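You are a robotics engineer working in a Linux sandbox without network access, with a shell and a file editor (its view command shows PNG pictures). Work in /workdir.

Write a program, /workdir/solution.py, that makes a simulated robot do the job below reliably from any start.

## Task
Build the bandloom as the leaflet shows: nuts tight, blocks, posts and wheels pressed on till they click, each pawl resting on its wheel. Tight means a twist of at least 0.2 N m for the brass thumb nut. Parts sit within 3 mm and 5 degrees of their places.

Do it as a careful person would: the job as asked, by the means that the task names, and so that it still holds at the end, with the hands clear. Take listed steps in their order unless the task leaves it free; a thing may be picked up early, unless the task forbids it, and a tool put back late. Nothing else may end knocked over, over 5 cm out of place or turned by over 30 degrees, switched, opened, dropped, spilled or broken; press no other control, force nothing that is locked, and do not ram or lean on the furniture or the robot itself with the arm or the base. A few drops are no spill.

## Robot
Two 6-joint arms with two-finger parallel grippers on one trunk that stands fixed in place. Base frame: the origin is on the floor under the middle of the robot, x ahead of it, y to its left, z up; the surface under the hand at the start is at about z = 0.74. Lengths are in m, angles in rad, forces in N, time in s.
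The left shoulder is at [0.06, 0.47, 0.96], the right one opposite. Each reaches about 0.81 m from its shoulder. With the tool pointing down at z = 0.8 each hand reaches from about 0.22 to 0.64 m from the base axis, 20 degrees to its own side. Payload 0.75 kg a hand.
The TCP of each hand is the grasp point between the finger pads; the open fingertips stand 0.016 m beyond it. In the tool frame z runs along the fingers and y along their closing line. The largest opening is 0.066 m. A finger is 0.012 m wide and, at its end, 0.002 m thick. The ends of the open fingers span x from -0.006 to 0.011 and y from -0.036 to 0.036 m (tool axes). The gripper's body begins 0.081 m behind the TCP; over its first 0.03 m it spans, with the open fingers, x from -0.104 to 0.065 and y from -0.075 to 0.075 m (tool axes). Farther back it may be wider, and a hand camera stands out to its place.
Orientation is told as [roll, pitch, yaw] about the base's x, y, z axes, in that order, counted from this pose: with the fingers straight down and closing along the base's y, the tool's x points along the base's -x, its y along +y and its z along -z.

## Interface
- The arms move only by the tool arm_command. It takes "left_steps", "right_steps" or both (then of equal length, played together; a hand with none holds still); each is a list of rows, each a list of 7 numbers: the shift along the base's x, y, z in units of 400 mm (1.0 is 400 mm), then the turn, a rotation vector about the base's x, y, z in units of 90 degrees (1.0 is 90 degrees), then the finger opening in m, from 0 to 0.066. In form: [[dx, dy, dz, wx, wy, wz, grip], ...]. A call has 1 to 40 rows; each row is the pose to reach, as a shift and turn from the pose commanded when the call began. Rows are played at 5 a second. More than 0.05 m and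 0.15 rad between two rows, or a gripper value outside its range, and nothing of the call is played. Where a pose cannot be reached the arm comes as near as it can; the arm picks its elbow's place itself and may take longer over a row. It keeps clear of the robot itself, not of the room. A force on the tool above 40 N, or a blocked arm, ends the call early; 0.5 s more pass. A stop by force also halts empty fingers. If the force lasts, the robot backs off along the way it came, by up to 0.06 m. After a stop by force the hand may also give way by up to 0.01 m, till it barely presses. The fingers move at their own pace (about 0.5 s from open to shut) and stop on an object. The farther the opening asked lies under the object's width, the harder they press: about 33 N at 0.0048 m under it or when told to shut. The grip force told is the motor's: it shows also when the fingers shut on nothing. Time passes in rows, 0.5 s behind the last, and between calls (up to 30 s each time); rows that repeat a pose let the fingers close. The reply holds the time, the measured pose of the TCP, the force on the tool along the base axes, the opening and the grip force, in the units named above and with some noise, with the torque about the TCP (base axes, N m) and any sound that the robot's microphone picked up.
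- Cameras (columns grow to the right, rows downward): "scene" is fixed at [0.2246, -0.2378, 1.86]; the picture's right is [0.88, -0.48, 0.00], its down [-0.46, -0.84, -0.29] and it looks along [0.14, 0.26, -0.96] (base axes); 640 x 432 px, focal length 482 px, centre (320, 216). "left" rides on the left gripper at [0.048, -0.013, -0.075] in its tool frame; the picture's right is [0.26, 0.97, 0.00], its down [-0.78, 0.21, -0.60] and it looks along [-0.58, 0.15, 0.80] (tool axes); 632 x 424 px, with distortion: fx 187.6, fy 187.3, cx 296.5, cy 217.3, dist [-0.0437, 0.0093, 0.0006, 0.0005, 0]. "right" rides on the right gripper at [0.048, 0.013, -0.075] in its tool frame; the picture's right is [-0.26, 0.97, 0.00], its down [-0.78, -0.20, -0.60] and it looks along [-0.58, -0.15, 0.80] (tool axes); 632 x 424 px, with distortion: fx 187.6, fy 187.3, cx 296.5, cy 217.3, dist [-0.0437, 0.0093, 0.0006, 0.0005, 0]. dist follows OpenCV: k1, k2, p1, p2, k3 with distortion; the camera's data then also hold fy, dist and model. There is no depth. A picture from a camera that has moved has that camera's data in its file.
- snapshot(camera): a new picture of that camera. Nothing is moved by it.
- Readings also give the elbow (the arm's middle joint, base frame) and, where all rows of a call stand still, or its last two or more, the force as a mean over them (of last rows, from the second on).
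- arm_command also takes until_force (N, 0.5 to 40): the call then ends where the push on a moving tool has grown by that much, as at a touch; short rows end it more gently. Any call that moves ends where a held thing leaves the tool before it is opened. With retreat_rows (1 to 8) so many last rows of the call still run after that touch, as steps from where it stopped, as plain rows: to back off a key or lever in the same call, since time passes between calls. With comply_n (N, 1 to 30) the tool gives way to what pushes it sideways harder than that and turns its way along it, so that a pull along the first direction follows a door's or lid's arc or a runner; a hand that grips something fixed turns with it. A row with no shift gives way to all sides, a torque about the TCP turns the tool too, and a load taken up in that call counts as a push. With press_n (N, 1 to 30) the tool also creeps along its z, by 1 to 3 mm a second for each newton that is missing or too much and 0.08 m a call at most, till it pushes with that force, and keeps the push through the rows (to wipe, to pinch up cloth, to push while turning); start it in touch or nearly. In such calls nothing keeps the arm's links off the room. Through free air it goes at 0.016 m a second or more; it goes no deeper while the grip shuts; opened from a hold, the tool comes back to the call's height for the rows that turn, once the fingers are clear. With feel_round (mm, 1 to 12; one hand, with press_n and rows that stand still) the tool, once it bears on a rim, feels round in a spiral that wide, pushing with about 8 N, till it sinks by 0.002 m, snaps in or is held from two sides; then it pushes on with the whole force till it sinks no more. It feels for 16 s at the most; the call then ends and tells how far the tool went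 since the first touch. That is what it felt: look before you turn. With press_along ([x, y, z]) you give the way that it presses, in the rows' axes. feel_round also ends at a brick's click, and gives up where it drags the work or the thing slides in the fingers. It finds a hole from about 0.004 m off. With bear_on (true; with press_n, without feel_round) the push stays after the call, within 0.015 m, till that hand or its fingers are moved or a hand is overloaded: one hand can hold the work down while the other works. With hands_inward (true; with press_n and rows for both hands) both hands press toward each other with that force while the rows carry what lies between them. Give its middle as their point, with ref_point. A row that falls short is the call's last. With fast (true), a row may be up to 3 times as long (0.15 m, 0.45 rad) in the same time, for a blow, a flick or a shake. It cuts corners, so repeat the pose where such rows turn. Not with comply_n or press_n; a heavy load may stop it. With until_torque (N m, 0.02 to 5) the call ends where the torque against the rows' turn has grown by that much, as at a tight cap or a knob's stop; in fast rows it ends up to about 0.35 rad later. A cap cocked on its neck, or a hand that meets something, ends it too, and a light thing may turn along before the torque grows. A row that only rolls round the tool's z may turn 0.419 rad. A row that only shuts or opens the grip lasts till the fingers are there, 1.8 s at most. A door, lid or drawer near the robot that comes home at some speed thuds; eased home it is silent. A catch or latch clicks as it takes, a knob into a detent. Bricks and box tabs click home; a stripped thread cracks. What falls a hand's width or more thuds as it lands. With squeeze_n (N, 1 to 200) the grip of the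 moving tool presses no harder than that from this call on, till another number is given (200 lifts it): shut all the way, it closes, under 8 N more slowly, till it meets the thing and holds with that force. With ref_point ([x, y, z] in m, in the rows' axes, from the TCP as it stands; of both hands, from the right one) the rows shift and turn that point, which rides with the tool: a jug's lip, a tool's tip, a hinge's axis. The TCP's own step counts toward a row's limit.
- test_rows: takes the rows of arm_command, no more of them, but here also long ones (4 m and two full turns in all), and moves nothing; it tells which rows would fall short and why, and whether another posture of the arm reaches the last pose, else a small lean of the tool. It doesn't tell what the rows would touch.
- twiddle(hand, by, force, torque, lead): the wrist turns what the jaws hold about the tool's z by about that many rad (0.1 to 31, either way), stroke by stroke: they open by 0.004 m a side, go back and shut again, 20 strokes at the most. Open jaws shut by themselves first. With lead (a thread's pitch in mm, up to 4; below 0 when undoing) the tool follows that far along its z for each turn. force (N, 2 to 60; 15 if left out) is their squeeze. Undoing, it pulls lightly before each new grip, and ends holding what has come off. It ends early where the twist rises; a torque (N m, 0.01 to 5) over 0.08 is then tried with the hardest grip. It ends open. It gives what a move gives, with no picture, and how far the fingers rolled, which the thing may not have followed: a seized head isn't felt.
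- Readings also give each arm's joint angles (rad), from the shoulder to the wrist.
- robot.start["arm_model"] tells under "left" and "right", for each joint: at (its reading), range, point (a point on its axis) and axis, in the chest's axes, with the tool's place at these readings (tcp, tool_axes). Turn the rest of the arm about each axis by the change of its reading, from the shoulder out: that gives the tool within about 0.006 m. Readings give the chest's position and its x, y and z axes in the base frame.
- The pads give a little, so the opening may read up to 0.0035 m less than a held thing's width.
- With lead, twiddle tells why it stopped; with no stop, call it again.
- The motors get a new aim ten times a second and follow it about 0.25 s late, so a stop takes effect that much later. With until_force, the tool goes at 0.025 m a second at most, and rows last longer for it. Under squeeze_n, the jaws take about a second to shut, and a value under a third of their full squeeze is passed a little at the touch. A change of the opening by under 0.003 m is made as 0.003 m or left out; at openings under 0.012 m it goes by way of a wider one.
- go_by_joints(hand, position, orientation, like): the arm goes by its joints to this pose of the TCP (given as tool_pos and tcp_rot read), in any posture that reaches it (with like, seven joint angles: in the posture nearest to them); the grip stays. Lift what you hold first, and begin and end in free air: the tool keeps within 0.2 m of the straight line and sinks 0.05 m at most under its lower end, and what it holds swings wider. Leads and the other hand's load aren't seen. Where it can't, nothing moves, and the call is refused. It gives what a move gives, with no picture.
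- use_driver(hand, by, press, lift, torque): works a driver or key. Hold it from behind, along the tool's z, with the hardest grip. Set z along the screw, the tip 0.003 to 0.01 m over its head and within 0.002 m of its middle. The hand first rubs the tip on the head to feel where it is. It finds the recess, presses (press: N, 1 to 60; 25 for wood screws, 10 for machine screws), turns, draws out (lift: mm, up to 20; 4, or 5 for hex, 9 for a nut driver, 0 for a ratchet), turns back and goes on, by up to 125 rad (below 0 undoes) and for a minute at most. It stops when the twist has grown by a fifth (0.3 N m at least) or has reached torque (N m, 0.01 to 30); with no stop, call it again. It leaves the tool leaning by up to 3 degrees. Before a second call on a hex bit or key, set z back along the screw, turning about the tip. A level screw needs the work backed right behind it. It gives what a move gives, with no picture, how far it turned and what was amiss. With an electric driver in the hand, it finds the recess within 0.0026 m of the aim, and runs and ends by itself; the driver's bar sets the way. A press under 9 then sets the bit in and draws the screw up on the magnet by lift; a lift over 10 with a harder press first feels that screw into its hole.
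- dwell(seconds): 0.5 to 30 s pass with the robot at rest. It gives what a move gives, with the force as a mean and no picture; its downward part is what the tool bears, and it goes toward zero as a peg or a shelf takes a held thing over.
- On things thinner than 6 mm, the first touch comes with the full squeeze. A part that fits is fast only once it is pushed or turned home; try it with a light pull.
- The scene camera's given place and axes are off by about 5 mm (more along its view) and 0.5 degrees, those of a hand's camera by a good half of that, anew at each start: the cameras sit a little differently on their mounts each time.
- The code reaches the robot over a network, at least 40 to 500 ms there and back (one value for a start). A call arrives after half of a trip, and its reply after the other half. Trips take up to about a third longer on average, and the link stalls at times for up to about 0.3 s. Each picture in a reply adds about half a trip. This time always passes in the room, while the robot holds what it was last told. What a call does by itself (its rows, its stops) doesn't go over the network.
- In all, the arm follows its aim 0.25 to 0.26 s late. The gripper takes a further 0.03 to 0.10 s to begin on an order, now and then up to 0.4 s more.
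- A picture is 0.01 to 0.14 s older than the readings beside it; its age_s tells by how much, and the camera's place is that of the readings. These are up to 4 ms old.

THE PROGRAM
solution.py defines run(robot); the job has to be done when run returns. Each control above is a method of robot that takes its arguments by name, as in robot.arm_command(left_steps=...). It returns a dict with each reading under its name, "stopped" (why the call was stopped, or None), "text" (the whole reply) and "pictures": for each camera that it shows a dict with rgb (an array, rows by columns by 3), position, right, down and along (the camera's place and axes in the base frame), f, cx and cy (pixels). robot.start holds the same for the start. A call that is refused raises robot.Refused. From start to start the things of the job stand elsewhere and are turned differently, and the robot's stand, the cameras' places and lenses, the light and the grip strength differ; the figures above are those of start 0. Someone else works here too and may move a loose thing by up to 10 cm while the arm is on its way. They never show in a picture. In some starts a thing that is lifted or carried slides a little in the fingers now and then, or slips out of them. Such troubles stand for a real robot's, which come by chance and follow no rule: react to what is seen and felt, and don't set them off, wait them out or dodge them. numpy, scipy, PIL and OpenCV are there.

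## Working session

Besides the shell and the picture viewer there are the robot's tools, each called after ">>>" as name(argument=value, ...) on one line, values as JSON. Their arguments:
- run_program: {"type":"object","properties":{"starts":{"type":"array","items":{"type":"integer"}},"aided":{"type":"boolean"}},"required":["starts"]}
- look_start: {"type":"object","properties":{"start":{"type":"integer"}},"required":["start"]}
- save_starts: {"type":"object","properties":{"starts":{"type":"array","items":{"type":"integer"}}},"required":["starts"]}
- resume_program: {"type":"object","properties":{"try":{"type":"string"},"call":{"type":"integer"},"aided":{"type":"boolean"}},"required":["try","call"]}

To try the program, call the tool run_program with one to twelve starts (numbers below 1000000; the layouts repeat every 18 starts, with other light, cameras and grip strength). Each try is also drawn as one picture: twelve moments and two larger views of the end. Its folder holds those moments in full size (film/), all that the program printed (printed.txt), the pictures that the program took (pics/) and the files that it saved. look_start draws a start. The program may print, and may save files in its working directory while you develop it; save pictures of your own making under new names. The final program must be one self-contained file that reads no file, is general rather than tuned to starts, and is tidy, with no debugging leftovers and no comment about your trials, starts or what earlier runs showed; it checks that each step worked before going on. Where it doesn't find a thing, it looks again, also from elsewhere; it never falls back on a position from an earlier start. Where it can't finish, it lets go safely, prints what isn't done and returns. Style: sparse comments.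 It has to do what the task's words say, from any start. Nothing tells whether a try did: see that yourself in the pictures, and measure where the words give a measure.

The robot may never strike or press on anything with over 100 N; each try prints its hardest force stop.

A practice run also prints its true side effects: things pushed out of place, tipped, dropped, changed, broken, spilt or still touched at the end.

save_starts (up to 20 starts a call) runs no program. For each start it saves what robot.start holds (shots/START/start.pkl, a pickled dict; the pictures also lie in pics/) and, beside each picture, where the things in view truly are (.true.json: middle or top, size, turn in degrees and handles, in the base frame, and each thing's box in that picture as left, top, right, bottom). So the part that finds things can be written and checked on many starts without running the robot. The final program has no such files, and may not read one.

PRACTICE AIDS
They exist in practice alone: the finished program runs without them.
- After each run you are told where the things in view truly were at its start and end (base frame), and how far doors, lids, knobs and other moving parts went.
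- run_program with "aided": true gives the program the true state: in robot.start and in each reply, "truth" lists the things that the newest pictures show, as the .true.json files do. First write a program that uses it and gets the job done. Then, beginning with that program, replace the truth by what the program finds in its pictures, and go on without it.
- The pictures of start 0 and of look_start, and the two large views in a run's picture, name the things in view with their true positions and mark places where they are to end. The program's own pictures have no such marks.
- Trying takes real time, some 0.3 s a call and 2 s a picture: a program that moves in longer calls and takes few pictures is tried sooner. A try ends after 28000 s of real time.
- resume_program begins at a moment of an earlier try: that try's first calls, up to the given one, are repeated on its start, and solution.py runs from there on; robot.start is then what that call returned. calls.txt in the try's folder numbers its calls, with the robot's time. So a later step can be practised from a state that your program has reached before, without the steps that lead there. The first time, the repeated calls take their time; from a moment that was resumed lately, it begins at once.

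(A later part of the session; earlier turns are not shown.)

```bash
cd /workdir; cat src/h_plan.py src/j_hands.py
```

```text
# ---------------------------------------------------------------- planning grasps

TIP = np.array([3.9, 0, 15.8]) * MM
BITES = {0.002: 0.5, 0.005: 0.1, 0.009: 0.0}
SPARE, BACK = 0.005, 0.035
WEDGE = Shape().solid(np.concatenate([FINGERS[0].hulls[0] / MM + (0, y, 0) for y in (0, SPARE / MM)])).done()
WEDGE_EDGES = np.concatenate([np.linspace(a, b, 10) for a, b in (((9, 0, 16), (17, 5, -27)), ((-1, 0, 16), (-16, 4, -27)),
                                                                 ((9, 7, 16), (17, 25, -27)), ((-1, 7, 16), (-16, 23, -27)))]) * MM
PALM_POINTS = np.float32(np.r_[grid((-25, 28), (-75, -35, 35, 75), [-70]), grid((-118, -70), (-24, 24), [-88]), grid([67], (-25, 25), [-70])] * MM)
MEETINGS = [(np.array([0.37 + x, -0.07 + y, z]), expm(w)) for z in (0.87, 0.91, 0.95)
            for x, y, w in ((0, 0, (0, 0, 0)), (0, -0.04, (0.3, 0, 0)), (0, 0, (0, -0.4, 0)), (0, 0, (0, 0.4, 0)), (0, 0, (-0.3, 0, 0)),
                            (0, 0, (0, 0, 0.4)), (0, 0, (0, 0, -0.4)))]


class Goal:
    """Where a part belongs in the base's frame, the way it goes in and how deep, and how hard it is pressed."""

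    def __init__(self, kind, T, depth, way=-EZ, press=0):
        self.kind, self.T, self.depth, self.way, self.press = kind, T, depth * MM, way, press
        self.thing, self.play = None, 0.0045 if kind is not NUT else 0.008

    def station(self, planner, base, room):
        way = base.T[:3, :3] @ self.way
        station = Station(planner, self.poses(base), room, -way * (self.depth + 0.006), way, {NUT: 100, BLOCK: 3, POST: 3}.get(self.kind, 0.6))
        station.cost[..., planner.widths < 0.02] += np.inf if self.kind is NUT else 0
        return station

    def poses(self, base):
        """The poses in which the part may be let go: a pawl raised, the bobbin half way down its spindle."""
        turns = turn(EZ, np.radians([45, 30, 60, 72])) if self.kind is PAWL else self.kind.same
        return base.T @ self.T @ at_mm(z=22 * (self.kind is BOBBIN)) @ turns


def goals():
    across, ends, sides = turn(EZ, PI / 2), (-1, 1), (1, -1)
    return [[Goal(PLAIN, at_mm(0, MID + 82) @ turn(EZ, PI), 21), Goal(EARED, at_mm(0, MID - 82), 21)],
            [Goal(NUT, at_mm(0, MID + 40 * s, 16.6), 11.2) for s in sides],
            [Goal(BRACE, at_mm(55 * e, MID, 30) @ across, 20) for e in ends],
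            [Goal(BEAM, at_mm(115 * e, MID, 51) @ UPRIGHT, 30) for e in ends],
            [Goal(BLOCK, at_mm(115 * e, MID + 82 * s, 74.8), 17.3, press=30) for s in sides for e in ends],
            [Goal(WHEEL, at_mm(115 * e, MID - 92.5, 51) @ UPRIGHT, 14.6, EY, 30) for e in ends],
            [Goal(PAWL, at_mm(82 * e, MID - 96.5, 79.5) @ UPRIGHT @ turn(EY, PI * (e < 0)), 16.5, EY) for e in ends],
            [Goal(POST, at_mm(0, MID + 82 * s, 49.8), 11.7, press=30) for s in sides],
            [Goal(BOBBIN, at_mm(70, 95.6, 27.5), 24), Goal(HEDDLE, at_mm(0, MID, 99.2) @ across, 14)]]


@functools.cache
def grasps(kind):
    """Tool poses in the part's frame, one for each set that its symmetry makes alike, with their widths and costs."""
    rows, skin, tip = [], kind.shape.skin(0.003), TIP * (0.2 if kind is NUT else 0.8, 1, 1)
    for (p, axis, width), (bite, cost) in itertools.product(kind.pinches, BITES.items()):
        poses = (pose(swing(EY, axis), p) @ turn(EY, np.arange(24) * PI / 12)[:, None] @ HALF_TURN @ pose(p=bite * EZ - tip)).reshape(-1, 4, 4)
        lever = norm(np.cross(kind.centre - p, axis))
        for G in poses:
            P = apply(inv(G), skin)
            P[:, 1] = abs(P[:, 1])
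            if PALM.distance(P[::4]).min() > 0.01 and FINGERS[0].distance(P - (width / 2 + 0.002) * EY).min() > 0.0008:
                rows.append((G, width, cost + 150 * kind.mass * lever))
    G, widths, costs = map(np.array, zip(*rows))
    copies = np.unique((kind.same[:, None] @ G).reshape(-1, 16).round(4) + 0.0, axis=0, return_inverse=True)[1].reshape(-1, len(G))
    keep = np.sort(np.unique(copies.min(0), return_index=True)[1])
    return G[keep], widths[keep], costs[keep]


def tightness(gap):
    return np.where(gap > 0.001, 0.3 * (0.004 / np.clip(gap, 0.001, 0.01)) ** 2 - 0.048, np.inf)


def awkwardness(q):
    """A cost for joints near their limits."""
    room = slack(q)
    return np.where(room > 0.02, 0.03 / np.clip(room, 0.02, 0.3) - 0.1, np.inf)


class Station:
    """What each arm's grasps cost for a part at any of some poses; `entry` leads out of its place.

    The costs are first guessed, and raised by a check for collisions when a plan relies on them.
    """

    def __init__(self, planner, poses, room, entry, way=-EZ, strictness=0.4, skews=(0,)):
        self.planner, self.room, self.entry = planner, room, entry
        self.poses, skews = np.tile(poses, (len(skews), 1, 1)), np.repeat(skews, len(poses))
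        self.tools = self.poses[:, None] @ planner.grasps @ (pose(p=TIP) @ turn(EX, skews) @ pose(p=-TIP))[:, None]
        self.cost, self.checked = np.full((2,) + self.tools.shape[:2], np.inf), set()
        s, g = np.nonzero(self.tools[..., 2, 2] < -0.2)
        T = self.tools[s, g]
        tips = WEDGE_EDGES[::10] + planner.widths[g, None, None] / 2 * EY
        tips = apply(T, np.concatenate([tips, tips * (1, -1, 1)], 1))
        height = (tips[..., 2] - level_at(room.things, tips)).min(1)
        cost = np.where(height > 0.0005, 0.0003 / height.clip(0.0005, 0.003) - 0.1, np.inf) + strictness * angle(T[:, :3, 2], way) ** 2
        cost += 8 * abs(skews[s])
        for a, arm in enumerate(planner.arms):
            q = arm.joints(np.array([T, moved(T, entry), T @ shift(z=-BACK)]))
            self.cost[a, s, g] = cost + awkwardness(q).max(0) + np.where(abs(q - q[0]).max((0, 2)) < 1, 0, np.inf)

    def best(self, a, g):
        """The poses of the part and of the tool."""
        s = np.argmin(self.cost[a, :, g])
        return self.poses[s], self.tools[s, g]

    def confirm(self, a, g):
        s = np.argmin(self.cost[a, :, g])
        if (a, s, g) in self.checked:
            return True
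        T, arm, width = self.tools[s, g], self.planner.arms[a], self.planner.widths[g]
        hand = hand_solids(T, width + 2 * SPARE)
        gap = self.room.clearance(hand[1:] + hand_solids(moved(T, self.entry * 0.7), width)[1:], 0.01, False)
        bulk = [(PALM, T), (PALM, moved(T, self.entry * 1.4)), (PALM, T @ shift(z=-BACK)), (FOREARM, arm.frames(arm.joints(T))[1])]
        gap = min(gap, self.room.clearance(bulk, 0.015) - 0.005) if gap > 0 else gap
        self.cost[a, s, g] += tightness(gap)
        self.checked.add((a, s, g))
        return False


class Planner:
    """Finds chains of grasps that bring a part from one station to another, passing it from hand to hand on the way.

    If the part is held, that grasp is added as the last one. After failures, chance has a say in the choice.
    """

    def __init__(self, arms, kind, room, failures):
        self.arms, self.kind, self.room = arms, kind, room
        self.grasps, self.widths, self.own = grasps(kind)
        self.own = self.own + np.random.default_rng(failures).random(len(self.own)) * 0.3 * max(failures - 1, 0)
        self.holding = np.full((2, len(self.own) + 1), np.inf)
        for a, arm in enumerate(arms):
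            if arm.held:
                self.grasps, self.widths, self.own = np.r_[self.grasps, [inv(arm.hold)]], np.r_[self.widths, arm.width], np.r_[self.own, 0]
                self.holding[a, -1] = 0
        self.copies = kind.same[::1 + kind.round]
        facing = self.grasps[:, :3, 2] @ np.swapaxes((self.copies[:, None] @ self.grasps)[..., :3, 2], 1, 2)
        self.passes, self.which, self.meetings = np.float32(self.passing(facing).min(0)), {}, {}

    @staticmethod
    def passing(facing):
        """The least cost of a handover, from the cosine of the angle between the hands."""
        return np.where((facing < 0.7) & (facing > -0.9), 2 + 0.5 * (facing + 0.3) ** 2, np.inf)

    def check_fingers(self, g):
        """Raises the costs of handovers from this grasp by how near the fingers come."""
        T = np.float32(inv(self.grasps[g]) @ self.copies[:, None] @ self.grasps)
        cost = self.passing(T[..., 2, 2])
        s, h = np.nonzero(np.isfinite(cost) & (T[..., 2, 2] > -0.15))
        cost[s, h] += tightness(PALM.distance(apply(T[s, h], PALM_POINTS).reshape(-1, 3)).reshape(len(s), -1).min(1, initial=1) - 0.011)
        s, h = np.nonzero(cost < np.inf)
        P = np.float32(WEDGE_EDGES + self.widths[h, None, None] / 2 * EY)
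        P = apply(T[s, h], np.concatenate([P, P * np.float32([1, -1, 1])], 1))
        P[..., 1] = abs(P[..., 1]) - self.widths[g] / 2
        cost[s, h] += 2 * tightness(WEDGE.distance(P.reshape(-1, 3)).reshape(P.shape[:2]).min(1, initial=1) - 0.001)
        self.passes[g] = self.passes[:, g] = np.maximum(self.passes[g], cost.min(0))
        self.which[g] = cost.argmin(0)

    def meeting(self, a, g, h):
        """A pose of the part in which arm a can pass it on, and the other hand's pose in the part's frame; or None."""
        tools = [self.grasps[g], self.copies[self.which[g][h]] @ self.grasps[h]]
        solids = [s for G, i in zip(tools, (g, h)) for s in hand_solids(G, self.widths[i] + 2 * SPARE)]
        if PALM.distance(apply(inv(tools[0]) @ tools[1], PALM.skin(0.012))).min() < 0.012:
            return None
        up, left = -unit(tools[0][:3, 2] + tools[1][:3, 2]), unit(tools[1][:3, 2] - tools[0][:3, 2]) * self.arms[a].sign
        frame = inv(pose(np.array([np.cross(left, up), left, up]).T, self.kind.centre))
        for p, R in MEETINGS:
            T = pose(R, p) @ frame
            if (all(slack(self.arms[i].joints(T @ G @ shift(z=-d))) > 0.1 for i, G in zip((a, 1 - a), tools) for d in (0, BACK))
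                    and self.room.clearance([(shape, T @ U) for shape, U in solids + [(self.kind.shape, np.eye(4))]], 0.03) >= 0.03):
                return T, tools[1]
        return None

    def confirm(self, a, g, h):
        if g not in self.which:
            return self.check_fingers(g)
        if (a, g, h) not in self.meetings:
            self.meetings[a, g, h] = self.meeting(a, g, h)
        if not self.meetings[a, g, h]:
            self.passes[g, h] = np.inf
        return self.meetings[a, g, h]

    def chain(self, start, end, limit=12):
        """The cost and the (arm, grasp) links of the cheapest chain; without a start it begins with the grasp that holds."""
        for _ in range(3000):
            first, ahead = start.cost.min(1) if start else self.holding, [np.float32(end.cost.min(1) + self.own)]
            while len(ahead) < 4 and min(limit, (first + ahead).min()) > first.min() + ahead[0].min() + 2 * len(ahead):
                ahead.append((self.passes + ahead[-1][::-1, None]).min(2) + np.float32(self.own))
            total = first + ahead
            n, a, g = best_of(-total)
            if not total[n, a, g] < limit:
                break
            links = [(a, g)]
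            for rest in ahead[:n][::-1]:
                links.append((1 - a, np.argmin(self.passes[g] + rest[1 - a])))
                a, g = links[-1]
            if all([not start or start.confirm(*links[0]), end.confirm(a, g)]) and all(self.confirm(*p, q[1]) for p, q in zip(links, links[1:])):
                return total.min(), links
        return np.inf, []


# ---------------------------------------------------------------- taking, passing and putting down

class Hands(Eyes):
    def reach(self, arm, thing, G):
        """From just behind it, goes to the pose G in the thing's frame."""
        self.line(arm, thing.T @ G @ shift(z=-0.012))
        self.line(arm, thing.T @ G, 0.005)
        self.settle(arm, thing.T @ G, 0.001)

    def close(self, arm, thing, G, width):
        tip = pose(p=TIP)
        miss = diff(inv(thing.T @ G @ tip) @ arm.tool() @ tip, np.eye(4))
        axis = max((sign * axis for _, axis, _ in thing.kind.pinches for sign in (1, -1)), key=lambda axis: axis @ G[:3, 1])
        G = G @ tip if thing.kind.round else pose(swing(G[:3, 1], axis) @ G[:3, :3], apply(G, TIP))
        arm.set_grip(0)
        log('say', '  close', arm.side, thing.kind.name, 'miss', mm(miss), 'gap', mm([arm.gap, width]), arm.squeeze)  #dbg
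        if abs(arm.gap - width) > 0.003:
            self.back_off(arm, width)
            thing.lost = not thing.in_hand
            raise Mishap(f'the fingers missed the {thing.kind.name}')
        arm.held, arm.hold, arm.width = thing, tip @ inv(G @ nudged(np.eye(4), miss * (1, 0, 1, 0, 1, 0))), arm.gap
        arm.load, thing.in_hand = thing.kind.mass, True
        self.still = [t for t in self.still if t is not thing]

    def back_off(self, arm, width):
        arm.set_grip(width + 2 * SPARE)
        self.line(arm, arm.tool() @ shift(z=-BACK))

    def let_go(self, arm):
        arm.held.in_hand = self.other(arm).held is arm.held
        arm.held, arm.load = None, 0.0
        self.back_off(arm, arm.width)

    def pick(self, arm, thing, G, width):
        self.park(self.other(arm))
        far = [T for T in thing.T @ G @ pose(p=np.outer((0.085, 0.07, 0.055), -EZ)) if slack(arm.joints(T)) > 0.03][:1]
        for T in far + [None]:
            if T is not None or not far:
                self.travel(arm, thing.T @ G @ shift(z=-BACK) if T is None else T, width + 2 * SPARE)
            else:
                self.line(arm, thing.T @ G @ shift(z=-BACK), 0.02)
            before = thing.T
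            self.look(arm, thing)
            log('say', '  seen', mm(diff(thing.T, before)), 'fit %.2f' % thing.fit)  #dbg
            if thing.lost or thing.fit < 0.38 and thing in self.still:
                thing.lost = True
                raise Mishap(f'the {thing.kind.name} is not where it was')
        self.reach(arm, thing, G)
        self.close(arm, thing, G, width)
        self.line(arm, moved(arm.tool(), 0.03 * EZ), 0.006)
        self.look(arm)

    def hand_over(self, giver, T, G, width):
        """Holds the part out at T for the other hand, which takes it at G in the part's frame."""
        taker, thing = self.other(giver), giver.held
        self.travel(giver, T @ inv(giver.hold))
        self.look_in_hand(giver, giver.snapshot())
        self.travel(taker, thing.T @ G @ shift(z=-BACK), width + 2 * SPARE)
        self.look_across(taker, thing)
        self.reach(taker, thing, G)
        self.close(taker, thing, G, width)
        self.let_go(giver)
        self.check(taker)
        self.park(giver)
        self.look_in_hand(taker, taker.snapshot())

    def look_across(self, arm, thing):
        """Corrects where the hand is by the part that the other hand holds."""
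        view, scenery = arm.snapshot(), self.scenery()
        before = view.T
        adjust([(view, thing)], [[view], [thing]], spread((0.0015, 0.006), (0.0003, 0.015)), (5, 4, 3, 2.5, 2, 1.5, 1.2, 1), scenery)
        arm.bias = view.T @ inv(before) @ arm.bias
        log('look', self, view, [thing])  #dbg
        log('say', '  across fit %.2f' % rate(thing, [view], scenery))  #dbg

    def fetch(self, things, destination):
        """Brings one of the things into a hand that can take it to a station. Returns the arm and the part's pose there."""
        kind = things[0].kind
        for _ in range(6):
            planner = Planner(self.arms, kind, self.room(), self.failures)
            end, cost, links = destination(planner), 12, []
            holder = next((arm for arm in self.arms if arm.held), None)
            for thing in [None] if holder else things:
                skews = (0,) if kind.round or kind.mass > 0.03 else (0, -0.15, 0.15, -0.3, 0.3)
                start = thing and Station(planner, thing.T @ kind.same, self.room(thing), 0.03 * EZ, skews=skews)
                option = planner.chain(start, end, cost)
                if option[1]:
                    (cost, links), chosen = option, (thing, start)
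            log('say', 'plan', kind.name, '%.1f' % cost, ['LR'[a] + '%.0f' % (planner.widths[g] / MM) for a, g in links])  #dbg
            if not links:
                raise Mishap(f'no way to move the {kind.name}')
            (a, g), (thing, start) = links[0], chosen
            if not holder:
                self.pick(self.arms[a], thing, inv(thing.T) @ start.best(a, g)[1], planner.widths[g])
            elif len(links) > 1:
                self.hand_over(holder, *planner.meetings[a, g, links[1][1]], planner.widths[links[1][1]])
            else:
                return holder, end.best(a, g)[0]
            log('checkpoint', self, 'holding ' + kind.name)  #dbg
        raise Mishap(f'the {kind.name} does not come to lie right in the hand')

    def put_aside(self, thing, taken=()):
        """Lays the thing on a free spot nearby; `taken` are solids to keep away from as well."""
        kind, room = thing.kind, Room([t for t in self.things if t is not thing], taken)
        spots = grid(np.arange(self.things[0].T[0, 3] - 0.15, 0.62, 0.015), np.arange(-0.55, 0.75, 0.015))
        free = np.array([(np.linalg.norm(room.middles[:, :2] - p, axis=1) - room.radii).min() for p in spots]) - kind.shape.radius
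        levels = level_at(self.things, spots[:, None] + ROUND[::3, :2, 0] * (kind.shape.radius + 0.015))
        reach = np.min([np.linalg.norm(spots - arm.shoulder[:2], axis=1) for arm in self.arms], 0)
        cost = np.linalg.norm(spots - thing.centre[:2], axis=1) + 10 * (0.04 - free).clip(0) + 3 * (reach - 0.5).clip(0) + 9 * (np.ptp(levels, axis=1) > 0.002)
        i, yaws = np.argmin(cost), np.arange(1 if kind.round else 12) * PI / 6
        poses = np.concatenate([kind.resting(up, yaws, np.tile(spots[i], (len(yaws), 1)), levels[i, 0]) for up in kind.ups[:1]])
        poses = (poses[:, None] @ kind.same).reshape(-1, 4, 4)
        arm, T = self.fetch([thing], lambda planner: Station(planner, poses, self.room(thing), 0.02 * EZ))
        self.travel(arm, moved(T, 0.025 * EZ) @ inv(arm.hold))
        self.look(arm)
        self.line(arm, T @ inv(arm.hold), 0.005, push=-3 * EZ)
        self.let_go(arm)
        thing.T = rested(kind, thing.T, self.things)
        self.look(arm, thing)
```

```bash
cd /workdir; cat src/i_eyes.py; cat dev/harness.py dev/x_j.py dev/tr.sh
```

```text
# ---------------------------------------------------------------- moving about and looking

LEANS = [(0, 0, 0)] + [(t * np.cos(a), t * np.sin(a), 0) for t in (0.3, 0.6, 0.85) for a in np.arange(8) * PI / 4]
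STANCES = (expm(LEANS)[:, None] @ ROUND[::2, :3, :3] @ DOWN).reshape(-1, 3, 3)
RESTING, HELD = (0.001, 0.001, 0.0004, 0.02, 0.02, 0.04), (0.0015, 0.0003, 0.0012, 0.02, 0.05, 0.02)
NEAR, FAR = np.array([0.24, -0.56]), np.array([0.77, 0.84])


class Mishap(Exception):
    """Something did not go as meant."""


class Eyes:
    """The arms with their cameras, and what is known of the table. The mat is the first of the things."""

    def __init__(self, robot):
        self.robot, self.arms = robot, [Arm(robot, 'left'), Arm(robot, 'right')]
        self.things, self.loom, self.still, self.scene = [], [], [], None
        self.rng, self.failures = np.random.default_rng(0), 0

    @property
    def base(self):
        return self.loom[0]

    @property
    def held(self):
        return [arm.held for arm in self.arms if arm.held][:1]

    def other(self, arm):
        return self.arms[arm.sign > 0]

    def loose(self, kind=None):
        return [t for t in self.things if t.kind in ([kind] if kind else KINDS) and t not in self.loom and not t.in_hand]

    def room(self, *without, arm=None, floor=TABLE):
        return Room([t for t in self.things if t not in without and not t.in_hand], self.other(arm).solids() if arm else (), floor)

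    def scenery(self):
        return self.things + [Thing(LIMBS[shape], T) for arm in self.arms for shape, T in [(RAIL, arm.tool())] + hand_solids(arm.tool(), arm.gap)[1:]]

    def check(self, arm):
        """After a move: notes where the held part is, and whether it is still there."""
        thing = arm.held
        if thing:
            thing.T = arm.tool() @ arm.hold
            if arm.gap < 0.6 * arm.width or 'left the tool' in str(arm.stopped):
                arm.held, arm.load, arm.stopped, thing.in_hand, thing.lost = None, 0.0, 'empty', False, True
                raise Mishap(f'the {thing.kind.name} slipped out')
        if arm.stopped:
            raise Mishap(f'the {arm.side} arm stopped: {arm.stopped}')

    def travel(self, arm, T, grip=None, floor=TABLE):
        arm.bias, arm.gap = np.eye(4), arm.gap if grip is None else grip
        path = route(arm, arm.joints(T), self.room(arm=arm, floor=floor))
        if path is None:
            raise Mishap(f'no way for the {arm.side} arm')
        arm.glide(path, grip=grip)
        self.check(arm)

    def line(self, arm, T, speed=0.01, **how):
        arm.glide(list(arm.joints(between(arm.tool(), T, np.array([0.5, 1])))), speed, **how)
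        self.check(arm)

    def settle(self, arm, T, tolerance=0.0008):
        arm.settle(arm.joints(T), tolerance)
        self.check(arm)

    def park(self, arm, floor=TABLE):
        T = pose(expm(-1.1 * arm.sign * EZ) @ DOWN, (0.18, 0.23 * arm.sign, 1.0))
        if not arm.held and norm(arm.tool()[:3, 3] - T[:3, 3]) > 0.03:
            self.travel(arm, T, floor=floor)
        if not arm.held and arm.adrift:
            arm.go_by_joints(arm.joints(T))

    def overview(self):
        """A picture from the scene camera."""
        view = View(self.robot.snapshot(camera='scene')['pictures']['scene'])
        view.T = self.scene.T if self.scene else view.T
        view.cover([solid for arm in self.arms for solid in arm.solids()])
        return view

    def tour(self, arm, spots, count, height, seen=None, variety=0.3):
        """Pictures of the spots from so many places, with the hand above the height; `seen` adds up how well each was shown."""
        seen, views = np.zeros(len(spots)) if seen is None else seen, []
        hand = np.concatenate([apply(T, shape.corners) for shape, T in hand_solids(np.eye(4), WIDEST)])
        R, own = STANCES[self.rng.integers(len(STANCES), size=4000)], spots[np.argsort(-arm.sign * spots[:, 1])[:len(spots) * 3 // 5 + 1]]
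        xy = own[self.rng.integers(len(own), size=len(R)), :2] + self.rng.normal(0, 0.04, (len(R), 2))
        T = pose(R, np.c_[xy, height + 0.02 - (R[:, 2] @ hand.T).min(1) + self.rng.exponential(0.03, len(R)) * (height < 0.82)])
        T = T[(slack(arm.joints(T)) > 0.08) & (T[:, 0, 3] > 0.24)][:1200]
        lens = copy.copy(arm.lens)
        lens.T = arm.eye()
        lens.cover(hand_solids(np.eye(4), WIDEST)[1:])
        X = apply(np.float32(inv(T @ arm.eye())), np.float32(spots))
        uv, far = lens.lens(X), np.linalg.norm(X, axis=2)
        shown = ((uv > 12) & (uv < lens.size - 12)).all(-1) & ~lens.covered.ravel()[lens.cells(uv)] & (X[..., 2] > 0.4 * far)
        worth = shown * ((T @ arm.eye())[:, 2:3, 3] - MAT) / far * (0.2 / far.clip(0.12)) ** 2 * min(1, len(spots) / 100 + 0.2)
        room, q, novelty = self.room(arm=arm), arm.joints(T), np.full(len(T), 1.5)
        self.park(self.other(arm))
        while len(views) < count and novelty.any():
            i = np.argmax((1 - np.exp(-worth)) @ np.exp(-seen) * novelty ** variety + 1e-9 * novelty)
            novelty[i] = 0
            if room.clearance(hand_solids(T[i], WIDEST), 0.025) >= 0.025:
                self.travel(arm, T[i], WIDEST, height)
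                views.append(arm.snapshot())
                seen += worth[i] * views[-1].open_to(spots, [t.solid for t in self.loom])
                novelty = np.minimum(novelty, np.linalg.norm((q - q[i]) * (1, 1, 1, 1, 1.3, 0.5), axis=1))
        self.park(arm, height)
        return views

    def survey(self):
        """Finds the mat and the base, calibrates the arms by them, and finds the parts."""
        for arm in self.arms:
            arm.go_by_joints(arm.joints(pose(expm(-1.1 * arm.sign * EZ) @ DOWN, (0.18, 0.23 * arm.sign, 1.0))))
        scene = self.scene = self.overview()
        mat = find_slab(scene, SHEET, TABLE, (0.5, 0.1), (0.12, 0.22), (-0.24, 0.24), (-1.5, 0, -1.5), 0.18)
        plate = find_slab(scene, PLATE, MAT, mat.T[:2, 3], (0.1, 0.16), (0, PI), (0, 4, 0))
        self.things = [mat, find_slab(scene, LEAFLET, TABLE, mat.T[:2, 3] + (0.31, 0), (0.06, 0.17), (-0.33, 0.33), (-3, 0, 0.5))]
        spots = apply(mat.T, grid(np.arange(-0.17, 0.18, 0.04), np.arange(-0.43, 0.46, 0.04), [0.005]))
        seen, views = np.zeros(len(spots)), []
        for arm in self.arms:
            own = self.tour(arm, spots, 6, 0.86, seen, 1)
            fit_mount(arm, own)
            align_roughly(arm, [arm.locate(v) for v in own], scene, mat, plate)
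            views += own
        for sigmas in ((9, 8, 7, 6, 5, 4), (4, 3, 3, 2, 2, 1.5)):
            calibrate(self.arms, [v.arm.locate(v) for v in views], scene, [mat, plate], [plate], sigmas)
        self.loom = [max((Thing(BASE, T) for T in plate.T @ HALF_TURN), key=lambda base: rate(base, views, []))]
        self.things += self.loom + [Thing(kind, mat.T @ T) for kind, T in FITTINGS]
        spots = apply(mat.T, grid(np.arange(-0.21, 0.24, 0.04), np.arange(-0.53, 0.66, 0.04), [0.005]))
        spots = spots[level_at(self.things, spots) < MAT + 0.005]
        seen = np.zeros(len(spots))
        views += self.tour(self.arms[1], spots[spots[:, 1] < mat.T[1, 3] + 0.1], 8, 0.835)
        views += self.tour(self.arms[0], spots[spots[:, 1] > mat.T[1, 3] - 0.1], 5, 0.86)
        for sigmas in ((3, 2, 2, 1.5, 1.2, 1), (3, 2.5, 2, 1.5, 1.5, 1.2)):
            calibrate(self.arms, views, scene, [mat, self.base] + [t for t in self.loose() if t.fit > 0.52], self.things, sigmas)
            for thing, (_, T) in zip(self.things[3:], FITTINGS):
                thing.T = mat.T @ T
            self.things = [t for t in self.things if t.merit > 0.05]
            for thing in self.loose():
                refine(thing, best_views(views + [scene], thing, self.things, 6)[0], self.things)
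            find(KINDS[1:], views + [scene], self.things, NEAR, FAR)
        for thing in self.loose():
            thing.lost = thing.merit < 0.04
        self.still = self.loose()
        log('survey', self, views)  #dbg

    def align(self, views, *free):
        """Fits the views, the loom and the free things to one another, and notes the things that aren't where they were."""
        marks = [t for t in self.things if t.kind in (SHEET, BASE) or t in free or t.kind in KINDS and not t.in_hand and not t.lost
                 and min(norm(t.centre - v.T[:3, 3]) for v in views) < 0.12 + t.shape.radius]
        prior = spread(*[(0.0015, 0.006)] * len(views), (0.001, 0.001, 0.0002, 0.001, 0.001, 0.005), *[RESTING] * len(free))
        fits = adjust([(v, t) for t in marks for v in views], [[v] for v in views] + [self.loom] + [[t] for t in free], prior,
                      (3, 2.5, 2, 1.5, 1.2, 1), self.scenery())[2].reshape(len(marks), len(views), 2)
        for thing, (count, fit) in zip(marks, np.swapaxes(fits, 1, 2)):
            thing.fit = count @ fit / (count.sum() + 8)
            thing.lost = thing.kind in KINDS[1:] and thing not in self.loom and count.sum() > 30 and thing.fit < 0.2
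        log('look', self, views[-1], marks)  #dbg

    def look(self, arm, *free):
        """Takes a picture with the hand, and corrects by it where the hand is, the free things, and the part in the hand."""
        view = arm.snapshot()
        before = view.T
        self.align([view], *free)
        arm.bias = view.T @ inv(before) @ arm.bias
        if arm.held:
            self.look_in_hand(arm, view)
        return view

    def look_in_hand(self, arm, view):
        def fitted(T):
            trial = copy.copy(thing)
            trial.T, R = T, tool[:3, :3]
            motion = np.block([[R, np.cross(R.T, trial.centre - apply(tool, TIP)).T], [0 * R, R]])
            adjust([(view, trial)], [[trial]], motion @ spread(HELD) @ motion.T, (6, 5, 4, 3, 2, 1.5, 1.2, 1), scenery)
            return rate(trial, [view], scenery), trial.T

        thing, tool = arm.held, arm.tool()
        scenery = [t for t in self.scenery() if t is not thing]
        thing.fit, thing.T = fitted(tool @ arm.hold)
        if thing.fit < 0.55:
            poses = tool @ pose(expm(grid((0, -0.2, 0.2), np.arange(-0.64, 0.65, 0.08), [0])), TIP) @ pose(p=-TIP) @ arm.hold
            shifts = grid(np.arange(-5, 6), [0], np.arange(-5, 6)) * 0.0025 @ tool[:3, :3].T
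            scores = edge_scores(view, thing.shape, poses, shifts, 3, 80)
            fit, T = max((fitted(moved(poses[i], shifts[np.argmax(scores[i])])) for i in np.argsort(-scores.max(1))[:5]), key=lambda x: x[0])
            thing.fit, thing.T = (fit, T) if fit > thing.fit + 0.08 else (thing.fit, thing.T)
        log('hold', self, view, diff(inv(tool) @ thing.T, arm.hold), thing.fit)  #dbg
        arm.hold = inv(tool) @ thing.T

    def lacking(self):
        return [kind for kind in KINDS if sum(t.kind is kind for t in self.things) < kind.count]

    def search(self, kinds, centre, reach, count, doubt):
        """Looks about the centre from several places, for parts of these kinds that are lacking."""
        lo, hi = np.maximum(centre[:2] - reach, NEAR), np.minimum(centre[:2] + reach, FAR)
        spots = grid(*[np.linspace(a, b, int((b - a) / 0.04) + 2) for a, b in zip(lo, hi)], [MAT + 0.005])
        height, views = MAT + (0.1 if PLAIN in kinds or EARED in kinds else 0.05 if reach < 0.2 else 0.08), []
        for arm in self.arms:
            own = spots[(spots[:, 1] - 0.03) * arm.sign > -0.08] if reach > 0.05 else spots[:99 * bool((centre[1] - 0.03) * arm.sign > 0)]
            views += self.tour(arm, own, int(np.ceil(count * len(own) / len(spots))), height) if len(own) else []
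        for view in views:
            self.align([view])
        find(kinds, views + [self.overview()], self.things, lo - 0.05, hi + 0.05, doubt)
        log('say', 'search', [k.name for k in kinds], centre, reach, [(t.centre, round(t.merit, 2)) for t in self.things[-1:] if t.kind in kinds])  #dbg

    def take_stock(self):
        """With both hands out of the way, sees what has moved since the last time, and finds whatever is lost."""
        for arm in self.arms:
            self.park(arm)
        old, self.scene = self.scene, self.overview()
        change = (tones(cv2.blur(self.scene.rgb, (2, 2))) - tones(cv2.blur(old.rgb, (2, 2)))) / np.float32([0.14, 0.1, 0.35])
        for thing in self.loose():
            P = apply(thing.T, thing.shape.skin(0.004))
            P = P[self.scene.open_to(P, in_front(old, thing, self.things)) & old.open_to(P)]
            if len(P) and thing in self.still and np.mean(abs(sample(change, old.project(P))).max(1) > 1) > 0.45:
                thing.lost = True
        for thing in [t for t in self.loose() if t.lost]:
            log('say', 'lost', thing.kind.name, thing.centre)  #dbg
            self.things.remove(thing)
            missing = sum(t.kind is thing.kind for t in self.things)
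            for reach, count, doubt in ((0.03, 3, 0), (0.12, 5, 0.1)):
                if sum(t.kind is thing.kind for t in self.things) == missing:
                    self.search([thing.kind], thing.centre, reach + thing.shape.radius / 2, count, doubt)
        self.still = self.loose()
# dev harness: call counting, checkpoints, overlays
import io, traceback, glob
sys.path.insert(0,'/workdir/dev')
def mm(x,k=1): return ' '.join('%.*f'%(k,v*1e3) for v in np.ravel(x))
OUT=open('trace.txt','a')
def say(*a): print('[%d]'%Proxy.n,*a,file=OUT,flush=True)
class Proxy:
    n=0;last=None
    def __init__(s,r): s.r=r;s.start=r.start;s.Refused=r.Refused
    def __getattr__(s,name):
        f=getattr(s.r,name)
        def call(**k):
            Proxy.n+=1
            try: out=f(**k)
            except s.Refused as e: say('REFUSED',name,str(e)[:200]);raise
            if 'left_tool_pos' in out:
                Proxy.last=(Proxy.n,key(out))
                extra=[l for l in out['text'].splitlines() if not any(l.startswith(p) for p in ('clock','left_','right_','chest','left joints allow','right joints allow')) and 'joints allow' not in l]
                if extra or out['stopped']: say('  >>',name,out['stopped'] or '',' / '.join(l for l in extra if l!=out['stopped'])[:700])
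            return out
        return call
def key(r): return '%.1f_%s'%(r['clock'],'_'.join('%.4f'%x for x in np.r_[r['left_tool_pos'][:2],r['right_tool_pos'][:2]]))
NAMED={k.name+str(i):k for i,k in enumerate(KINDS+[SHEET,LEAFLET,PLATE]+[k for k,_ in FITTINGS])}
NAMED.update({'shape'+n:k.shape for n,k in list(NAMED.items())})
class Out(pickle.Pickler):
    def persistent_id(s,o):
        if isinstance(o,Proxy): return 'robot'
        if isinstance(o,(Kind,Shape)): return next(n for n,k in NAMED.items() if k is o)
    def reducer_override(s,o):
        if isinstance(o,np.random.Generator): return np.random.default_rng,(int(o.bit_generator.state['state']['state']%1000),)
        if isinstance(o,View): o.maps={}
        if isinstance(o,type) and o.__module__==View.__module__: return str,('cls:'+o.__name__,)
        if type(o).__module__==View.__module__ and not isinstance(o,type) and not callable(o): return getattr,(Maker,type(o).__name__),o.__dict__
        return NotImplemented
class _Maker:
    def __getattr__(s,n): c=globals()[n];return c.__new__(c)
    def __reduce__(s): raise
Maker=_Maker()
Out.persistent_id0=Out.persistent_id
Out.persistent_id=lambda s,o:'maker' if o is Maker else s.persistent_id0(o)
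def dump(o,path):
    with open(path,'wb') as f: Out(f).dump(o)
def undump(path,robot=None):
    class In(pickle.Unpickler):
        def persistent_load(s,n): return robot if n=='robot' else Maker if n=='maker' else NAMED[n]
    return In(open(path,'rb')).load()
def checkpoint(job,what=''):
    os.makedirs('/workdir/dev/ck',exist_ok=True)
    dump((Proxy.last[0],job),'/workdir/dev/ck/%s.pkl'%Proxy.last[1]);say('== checkpoint',Proxy.last[0],what,'cpu %.0f'%time.process_time())
def on_hold(job,view,d,f):
    say('  hold',mm(d),'fit %.2f'%f);on_look(job,view,[t for t in job.things if t in job.loom or t.kind is SHEET])
def on_look(job,view,marks):
    import lib
    held=[a.held for a in job.arms if a.held]
    im=lib.label(lib.overlay(view,marks+[h for h in held if h not in marks],1.5,(110,40,480,370),scenery=job.scenery(),gamma=.8),Proxy.n)
    cv2.imwrite('look%04d.jpg'%Proxy.n,im,[cv2.IMWRITE_JPEG_QUALITY,88])
    dump((job,view),'look%04d.pkl'%Proxy.n) if KEEP else 0
KEEP=True
def on_survey(job,views):
    dump((job,views),'survey.pkl')
    say(' '.join('%s %s'%(k.name[:3],','.join('%d'%(100*t.merit) for t in job.things if t.kind is k)+'-'*(k.count-sum(t.kind is k for t in job.things))) for k in KINDS[1:]))
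HOOKS.update(look=on_look,survey=on_survey,checkpoint=checkpoint,say=say,hold=on_hold)
def begin(robot,cls):
    robot=Proxy(robot)
    if robot.start['clock']>0:
        num=lambda k:np.array(k.split('_'),float)*(.01,1,1,1,1)
        f=min(sorted(glob.glob('/workdir/dev/ck/*.pkl'),key=os.path.getmtime)[::-1],key=lambda f:round(abs(num(os.path.basename(f)[:-4])-num(key(robot.start))).max(),3))
        assert abs(num(os.path.basename(f)[:-4])-num(key(robot.start))).max()<.01,(f,key(robot.start))
        n,job=undump(f,robot);Proxy.n=n;Proxy.last=(n,key(robot.start))
        job.__class__=cls
        for k,v in dict(steps=goals(),still=job.loose(),drags=0,failures=0).items(): job.__dict__.setdefault(k,v)
        for t in job.things: t.__dict__.setdefault('lost',False)
        for a in job.arms: a.read(robot.start);a.__dict__.setdefault('adrift',False)
        for a in job.arms:
            if not hasattr(a,'lens'): a.lens=View(pickle.load(open('/workdir/shots/0/start.pkl','rb'))['pictures'][a.side])
        fresh=goals()
        for g,h in zip(sum(fresh,[]),sum(job.steps,[])): g.thing=h.thing
        job.steps=fresh
        return job,True
    return cls(robot),False
exec(open('/workdir/dev/harness.py').read())
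UPTO=3
def run(robot):
    job,resumed=begin(robot,Job)
    try:
        if not resumed: job.survey();checkpoint(job,'survey')
        if len(job.loom)==1 and not any(t.kind in (PLAIN,EARED) for t in job.held): job.persist(job.site_base)
        for goal in sum(job.steps[:UPTO],[]):
            if goal.thing: continue
            arm=next((a for a in job.arms if a.held),None)
            if arm and resumed and norm((arm.held.T-job.base.T@goal.T)[:3,3])<.009: job.finish(arm,goal)
            else: job.persist(job.place,goal,keep=goal.kind,tries=3)
    except Exception: say(traceback.format_exc()[-600:])
    savelog()
#!/bin/bash
# tr.sh RUN [grep-pattern] : trace of the newest (or given) run
d=$(ls -d /workdir/runs/${1:-*}* | tail -1); [ -z "$1" ] && d=$(ls -d /workdir/runs/* | tail -1)
echo $d; grep -E "${2:-.}" $d/trace.txt | cut -c1-${3:-170}
```

```bash
cd /workdir; cat src/b_parts.py; grep -n "^def \|^class \|    def " src/a_geom.py src/c_see.py src/f_find.py src/e_calibrate.py | cut -d: -f3- | tr '\n' ';' | sed 's/def //g; s/  */ /g'
```

```text
# ---------------------------------------------------------------- the kit

TABLE, MAT = 0.740, 0.749
MID = -20.8


def mirrored(half):
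    return half + [(-x, z) for x, z in reversed(half)]


def pin(shape, r, z0, z1, at):
    return shape.lathe([(r, z0), (r, z1 - 1), (r - 1, z1)], at)


def plate_shape():
    return Shape(3).box(-152, 152, -115.5, 115.5, -13.3, 0).block((-145, 145), (-108, 108), (-14.8, -13))


def base_shape():
    s = plate_shape()
    for x, y, r, h in PINS:
        pin(s, r, 0, h, at_mm(x, y))
    return s


def side_shape(eared):
    rise = [(92.9, 74.8), (90.9, 88.7), (73.8, 88.7)] if eared else [(79.8, 74.8)]
    half = [(148, 0), (148, 62.8), (138, 74.8), (121.5, 74.8), (121.5, 44.9), (108.5, 44.9), (108.5, 74.8)] + rise + [
        (69.9, 49.8), (61.4, 49.8), (61.4, 39.9), (48.6, 39.9), (48.6, 49.8), (10.4, 49.8), (10.4, 36.9)]
    s = Shape().prism(mirrored(half), -6.7, 6.7, UPRIGHT).box(-85, 85, 6.7, 57, 0, 9.6)
    for x, y in ((-70, 27), (70, 27), (0, 42)):
        s.circle(3.45, 9.6, at_mm(x, y))
    for x in (-82, 82) if eared else ():
        pin(s, 2.9, 6.7, 25, at_mm(x, 0, 79.5) @ UPRIGHT)
    return s


def pawl_shape():
    eye = [(8.6 * np.cos(a), 8.6 * np.sin(a)) for a in np.linspace(0.565, 2 * PI - 0.694, 16)]
    tooth, tip = [(30, -5.5), (31, -8.4), (34.3, -8.4), (35, -5.5)], [(41.7, -5.5), (41.7, -0.1), (29.4, 1.5)]
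    s = Shape(1.5).prism(eye + tooth + tip, -6, 6, solid=False).circle(3.2, 6).circle(3.2, -6, facing=-1)
    for outline in (eye, tooth, [eye[0], eye[-1]] + tip):
        s.solid([(x, y, z) for x, y in outline for z in (-6, 6)])
    return s


def wheel_shape():
    s = Shape(1.5).lathe([(15.4, 7.9), (15.4, 24.9), (11.9, 28)]).circle(6.2, 0, facing=-1)
    return s.lathe([(21.5, 0), (21.5, 7.9)])


def bored(profile):
    return Shape(1.5).lathe(profile).circle(3.4, profile[-1][1]).circle(3.4, profile[0][1], facing=-1)


def mat_shape():
    s = Shape(3).box(-173.3, 173.3, -431.6, 451.6, -9, -1.5).box(-170, 170, -427.8, 448, -1.5, 0)
    for x, y, a, b, h in SOCKETS:
        s.box(-a, a, -b, b, 0, h, at_mm(x, y), solid=False).box(5.7 - a, a - 5.7, 5.7 - b, b - 5.7, 0, h, at_mm(x, y), hole=True)
    return s


def holder_shape(xs, half_length, inner, outer, h):
    s = Shape(1.5)
    for x in xs:
        s.box(x - half_length, x + half_length, inner, outer, 0, h).box(x - half_length, x + half_length, -outer, -inner, 0, h)
    return s


PINS = ([(x, MID + y, 2.6, 8.3) for x in (-70, 70) for y in (-55, 55)] + [(0, MID + y, 2.8, 20.8) for y in (-40, 40)]
        + [(70, 95.6, 2.8, 46)])
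SOCKETS = [(-72.5, -191.7 - 60 * i, 13, 13.6, 17.7) for i in range(4)] + [(x, -408, 16.8, 12.9, 12.8) for x in (58.9, 133.7)]
HALF_TURN = turn(EZ, np.array([0, PI]))
ROUND = turn(EZ, np.arange(24) * PI / 12)


class Kind:
    """A sort of part: its shape, the turns that leave it the same, how it can lie, and where it can be pinched.

    ups are its own directions that point up at rest, the first `stands` of them firmly.
    A pinch is a point, the closing line and the width.
    """

    def __init__(self, name, shape, count=0, same=ROUND[:1], ups=(EZ,), stands=1, pinches=(), mass=0.01, centre=None):
        self.name, self.shape, self.count, self.same, self.mass = name, shape.done(), count, same, mass
        self.ups, self.stands = unit(ups), stands
        self.pinches = [(np.array(p) * MM, axis, w * MM) for p, axis, w in pinches]
        self.centre = self.shape.middle if centre is None else np.array(centre) * MM
        self.round = len(same) >= len(ROUND)

    def resting(self, up, yaw, xy, level):
        """Poses with the centre over xy and the lowest point on the level."""
        R = expm(np.multiply.outer(yaw, EZ)) @ swing(up, EZ)
        z = level - (self.shape.corners @ up).min() + self.centre @ up
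        return pose(R, np.concatenate([xy, np.broadcast_to(z, np.shape(xy)[:-1])[..., None]], -1) - R @ self.centre)

    def nearest(self, T, other):
        """The same placing as T, turned by a symmetry so that it is most like the other pose."""
        options = T @ self.same
        T = options[np.argmax((options[:, :3, :3] * other[:3, :3]).sum((1, 2)))]
        return pose(swing(other[:3, 2], T[:3, 2]) @ other[:3, :3], T[:3, 3]) if self.round else T


SIDE_PINCHES = ([((x, 0, z), EY, 13.4) for x, z in ((0, 26), (-26, 36), (26, 36))] + [((x, 44, 4.8), EZ, 9.6) for x in (-22, 22)]
                + [((x, 0, 24.9), EZ, 49.8) for x in (-26, 26)])
SIDE_UPS = [EZ, EY, (0, -0.78, -0.62)]
BASE = Kind('base', base_shape(), 1, mass=0.55, centre=(0, 0, -6.6))
PLAIN = Kind('plain side', side_shape(False), 1, ups=SIDE_UPS, pinches=SIDE_PINCHES, mass=0.2, centre=(0, 8, 25))
EARED = Kind('eared side', side_shape(True), 1, ups=SIDE_UPS, pinches=SIDE_PINCHES, mass=0.2, centre=(0, 8, 26))
BRACE = Kind('brace', Shape().prism(mirrored([(74.1, 0), (74.1, 9.8), (89.8, 9.8), (89.8, 0), (99, 0), (99, 21.9)]), -5.7, 5.7, UPRIGHT),
             2, HALF_TURN, [EZ, EY, -EZ], 2, mass=0.03,
             pinches=[((x, 0, 11), axis, w) for x in (-50, -24, 0, 24, 50) for axis, w in ((EY, 11.4), (EZ, 21.9))])
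BEAM = Kind('beam', Shape().lathe([(5, -93.4), (6, -92.4), (6, -72.9), (13.2, -72.9), (14.2, -71.9), (14.2, 71.9), (13.2, 72.9), (6, 72.9),
                                   (6, 90), (8.9, 90), (8.9, 92.5), (5.9, 92.5), (5.9, 106.1), (4.9, 107.1)]),
            2, ROUND, [EX], 0, [((0, 0, z), EY, 28.4) for z in (-40, -18, 4, 26, 48)], 0.07, (0, 0, 4))
BLOCK = Kind('block', Shape(1.5).box(-13.7, 13.7, -6.7, 6.7, 0, 14.5).box(-5.9, 5.9, -6.8, 6.8, -17.3, 0),
             4, HALF_TURN, [EY, -EZ, EZ, (0.91, 0, 0.41), EX], 2, centre=(0, 0, 1.8),
             pinches=[((0, 0, 7.2), EX, 27.4), ((0, 0, 7.2), EY, 13.4), ((0, 0, -9), EX, 11.8), ((0, 0, -9), EY, 13.6)])
POST = Kind('post', Shape(1.5).prism(mirrored([(15.9, 0), (11.9, 63.4), (4.9, 63.4), (4.9, 49.4)]), -7.9, 7.9, UPRIGHT)
            .box(-9.8, 9.8, -6.7, 6.7, -11.7, 0), 2, HALF_TURN, [EY, (1, 0, 0.063), EZ, -EZ], 2, mass=0.02, centre=(0, 0, 23),
            pinches=[((0, 0, z), axis, w) for z in (9, 24, 40, 55) for axis, w in ((EX, 31.8 - 0.126 * z), (EY, 15.8))])
PAWL = Kind('pawl', pawl_shape(), 2, ups=[EZ, -EZ, EY, (-0.2, -1, 0)], stands=2, centre=(11, -1, 0),
            pinches=[((19, -1.4, 0), unit((0.07, 1, 0)), 8.4), ((0, 0, 0), EY, 17.2), ((2, 0, 0), EZ, 12), ((26, -1.8, 0), EZ, 12)])
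WHEEL = Kind('wheel', wheel_shape(), 2, ROUND, [EZ, -EZ, (0.94, 0, -0.33)], 2, mass=0.03, centre=(0, 0, 11),
             pinches=[((0, 0, 18), EY, 30.8), ((0, 0, 4), EY, 46), ((4, 0, 14), EZ, 28)])
NUT = Kind('nut', bored([(7.7, -7), (7.7, -2.4), (13, -2.4), (13, 7)]), 2, ROUND, [EZ, -EZ, EX], 2, mass=0.04, centre=(0, 0, 1),
           pinches=[((0, 0, 2.3), EY, 25), ((3, 0, 0), EZ, 14)])
BOBBIN = Kind('bobbin', bored([(16, -27.5), (16, -22.3), (13.7, -22.3), (13.7, 22.3), (16, 22.3), (16, 27.5)]),
              1, np.r_[ROUND, turn(EX, PI) @ ROUND], [EZ, EX], mass=0.02,
              pinches=[((0, 0, 0), EY, 27.4), ((0, 0, 10), EY, 27.4), ((0, 0, 24), EY, 32), ((2, 0, 0), EZ, 55)])
HEDDLE = Kind('heddle', Shape().box(-100, 100, -3.6, 3.6, 0, 15.9).box(-60.7, 60.7, -3.6, 3.6, -66.2, -54.7)
              .block((-57, 57), (-2, 2), (-54.7, 0)), 1, HALF_TURN, [EY], 0, mass=0.04, centre=(0, 0, -18),
              pinches=[((x, 0, 8), EY, 7.2) for x in (-28, 0, 28)] + [((x, 0, 8), EZ, 15.9) for x in (-72, 72)])
KINDS = [BASE, PLAIN, EARED, HEDDLE, BEAM, BRACE, POST, WHEEL, BOBBIN, BLOCK, NUT, PAWL]

SHEET = Kind('mat', mat_shape())
LEAFLET = Kind('leaflet', Shape(4).box(-150.5, 150.5, -205.5, 205.5, -3, 0), ups=[(0.866, 0, 0.5)])
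PLATE = Kind('plate', plate_shape())
CRADLE, STAND = Kind('cradle', holder_shape((-50, 50), 5, 15, 21, 22)), Kind('stand', holder_shape((-45, 45), 5, 4.5, 12, 20))
FITTINGS = ([(Kind('socket', holder_shape((0,), a, b - 5.7, b, h).block((-a, 5.7 - a), (-b, b), (0, h)).block((a - 5.7, a), (-b, b), (0, h))),
              at_mm(x, y)) for x, y, a, b, h in SOCKETS] + [(CRADLE, at_mm(71, y)) for y in (-193.7, -255.7)] + [(STAND, at_mm(60.7, 205.7))])
HOLDERS = {BLOCK: [at_mm(x, y, h) @ turn(EZ, PI / 2) for x, y, _, _, h in SOCKETS[:4]], POST: [at_mm(x, y, h) for x, y, _, _, h in SOCKETS[4:]],
           BEAM: [T @ at_mm(z=21.3) @ turn(EY, -PI / 2) for kind, T in FITTINGS if kind is CRADLE], HEDDLE: [FITTINGS[-1][1] @ at_mm(z=69)]}
# For each kind: the colour map that shows it, that map's weight, and the merit from which a find is beyond doubt.
LOOKS = {PLAIN: (2, 0.15, 0.65), EARED: (2, 0.15, 0.65), HEDDLE: (2, 0, 0.5), BEAM: (2, 0, 0.65), BRACE: (2, 0.4, 0.95), POST: (2, 0.4, 0.88),
         BLOCK: (2, 0.4, 0.92), PAWL: (2, 0.4, 0.92), NUT: (2, -0.4, 0.85), BOBBIN: (2, -0.4, 0.72), WHEEL: (3, 0.15, 0.63)}


# ---------------------------------------------------------------- the hand

def finger_shape(sign):
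    """One finger in the tool's frame, with its pad at y = 0; its edges are the lines on its inner face."""
    def arc(x, y, z, r, a):
        return np.c_[x + r * np.cos(a), y - 0.1 * r * np.sin(a), z + r * np.sin(a)].tolist()

    rim = [(18.7, 5.8, -37.1), (9.1, -0.3, 15.5), (-1.2, -0.1, 16.1), (-24, 6.1, -49.5)]
    window = [(17, 7.5, -55.4), (-16.7, 6.85, -55.6), (2.5, 1.7, -1.8), (10.4, 6.2, -43.1), (16.7, 7, -49.7)]
    back = [(8.6, 1.7, 16.5), (19.5, 25, -37.5)]
    bulge = arc(19.2, 7.2, -50, 8.3, np.linspace(-1, 0.9, 8))
    holes = [arc(x, 7.6 + 0.02 * x, -61.9, 1.1, np.arange(9) * PI / 4) for x in (-11.1, 0.5, 12.3)]
    s = Shape(1.5)
    for line in [rim, window, back, bulge] + holes:
        P = np.array(line) * (1, sign, 1) * MM
        for a, b in zip(P, P[1:]):
            s.edge(a, b, -sign * EY, -sign * EY)
    root = [rim[0], back[1], (-26, 7, -57), (-26, 27, -57)] + bulge + [(x + 0.4, 27, z) for x, _, z in bulge]
    for points in (rim + back + [(-1.2, 1.7, 16.1), (-24, 27, -49.5)], root, grid((-18, 19.3), (7.9, 28), (-56, -74))):
        s.solid(np.array(points) * (1, sign, 1))
    return s.done()


FINGERS = [finger_shape(1), finger_shape(-1)]
PALM = (Shape().block((-25, 28), (-75, 75), (-100, -70)).block((28, 67), (-25, 25), (-100, -70))
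        .block((-118, -25), (-24, 24), (-142, -88)).block((-30, 30), (-32, 32), (-225, -100)).done())
RAIL = Shape().block((-25, 13), (-75, 75), (-100, -73)).done()
FOREARM = Shape().block((-36, 36), (-40, 40), (-30, 320)).done()
UPPER_ARM = Shape().block((-40, 90), (-55, 55), (0, 335)).done()
LIMBS = {shape: Kind('limb', shape) for shape in FINGERS + [RAIL]}
WIDEST = 0.066


def hand_solids(T, gap):
    return [(PALM, T), (FINGERS[0], T @ shift(y=gap / 2)), (FINGERS[1], T @ shift(y=-gap / 2))]
unit(v):;norm(v):;expm(w):;logm(R):;pose(R=np.eye(3), p=np.zeros(3)):;shift(x=0.0, y=0.0, z=0.0):;at_mm(x=0.0, y=0.0, z=0.0):;turn(axis, angle):;inv(T):;apply(T, P):;moved(T, d):;nudged(T, x):;diff(A, B):;between(A, B, s):;grid(*axes):;best_of(scores):;wrap(a):;heading(v):;angle(a, b):;swing(a, b):;class Shape:; __init__(self, step=2.0):; count(self, length):; edge(self, a, b, n1, n2, smooth=False, line=None):; prism(self, outline, z0, z1, at=np.eye(4), solid=True, hole=False):; box(self, x0, x1, y0, y1, z0, z1, at=np.eye(4), **how):; lathe(self, profile, at=np.eye(4), solid=True):; ring(r, z, a, origin=1.0):; circle(self, r, z, at=np.eye(4), facing=1):; solid(self, points, at=np.eye(4)):; block(self, xs, ys, zs, at=np.eye(4)):; done(self):; skin(self, spacing):; distance(self, P):; hides(self, P, eye, grow=-0.00025):;convex_pieces(Q):; bend(a, b, c):; convex(ids):;sample(image, uv):;strength(g):;class View:; __init__(self, picture):; lens(self, X):; project(self, P):; flow(self, P):; cells(self, uv):; cover(self, solids, grow=2):; open_to(self, P, others=(), covers=True):; edge_map(self, reach):;facing(shape, eye):;edge_scores(view, shape, poses, shifts, reach, count=40):;class Edges:; __init__(self, view, shape, T, others=(), covers=True, spacing=2.5):; __len__(self):; place(self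, T):; contrast(self, uv, n, offsets):; match(self, uv, n, sigma):;class Thing:; __init__(self, kind, T):; centre(self):; solid(self):;in_front(view, thing, things):;spread(*sizes):;adjust(pairs, groups, prior, sigmas, scenery=(), offset=0.0):;level_at(things, xy):;overlap(a, b):;best_views(views, thing, things, count):;attitudes(kind, leaning, spacing):;rate(thing, views, things):;refine(thing, views, things, sigmas=(3, 2.5, 2, 2, 1.5, 1.2)):;alike(kind, A, B, tolerance):;seek(kind, poses, shifts, views, things, tries=4):;box_of(reach, step, heights=(0,)):;rested(kind, T, things):;grey_of(view, things):;colours(tone):;class Relief:; __init__(self, views, things, lo, hi, top=0.09):; cells(self, P):; erase(self, thing):; taps(self, kind, T, tint=1):; support(self, thing):; places(self, kind, count, tint=1):;variants(kind, T, things, leaning):;strain(thing, things):;find(kinds, views, things, lo, hi, doubt=0.3):; lacking(kind):; judge(thing):; accept(least):;tones(rgb):;find_slab(scene, kind, level, middle, reach, yaws, inward, slide=0.0):;fit_mount(arm, views):;sensitivity(arm, views):;align_roughly(arm, views, scene, mat, base):;calibrate(arms, views, scene, marks, scenery, sigmas):;
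```

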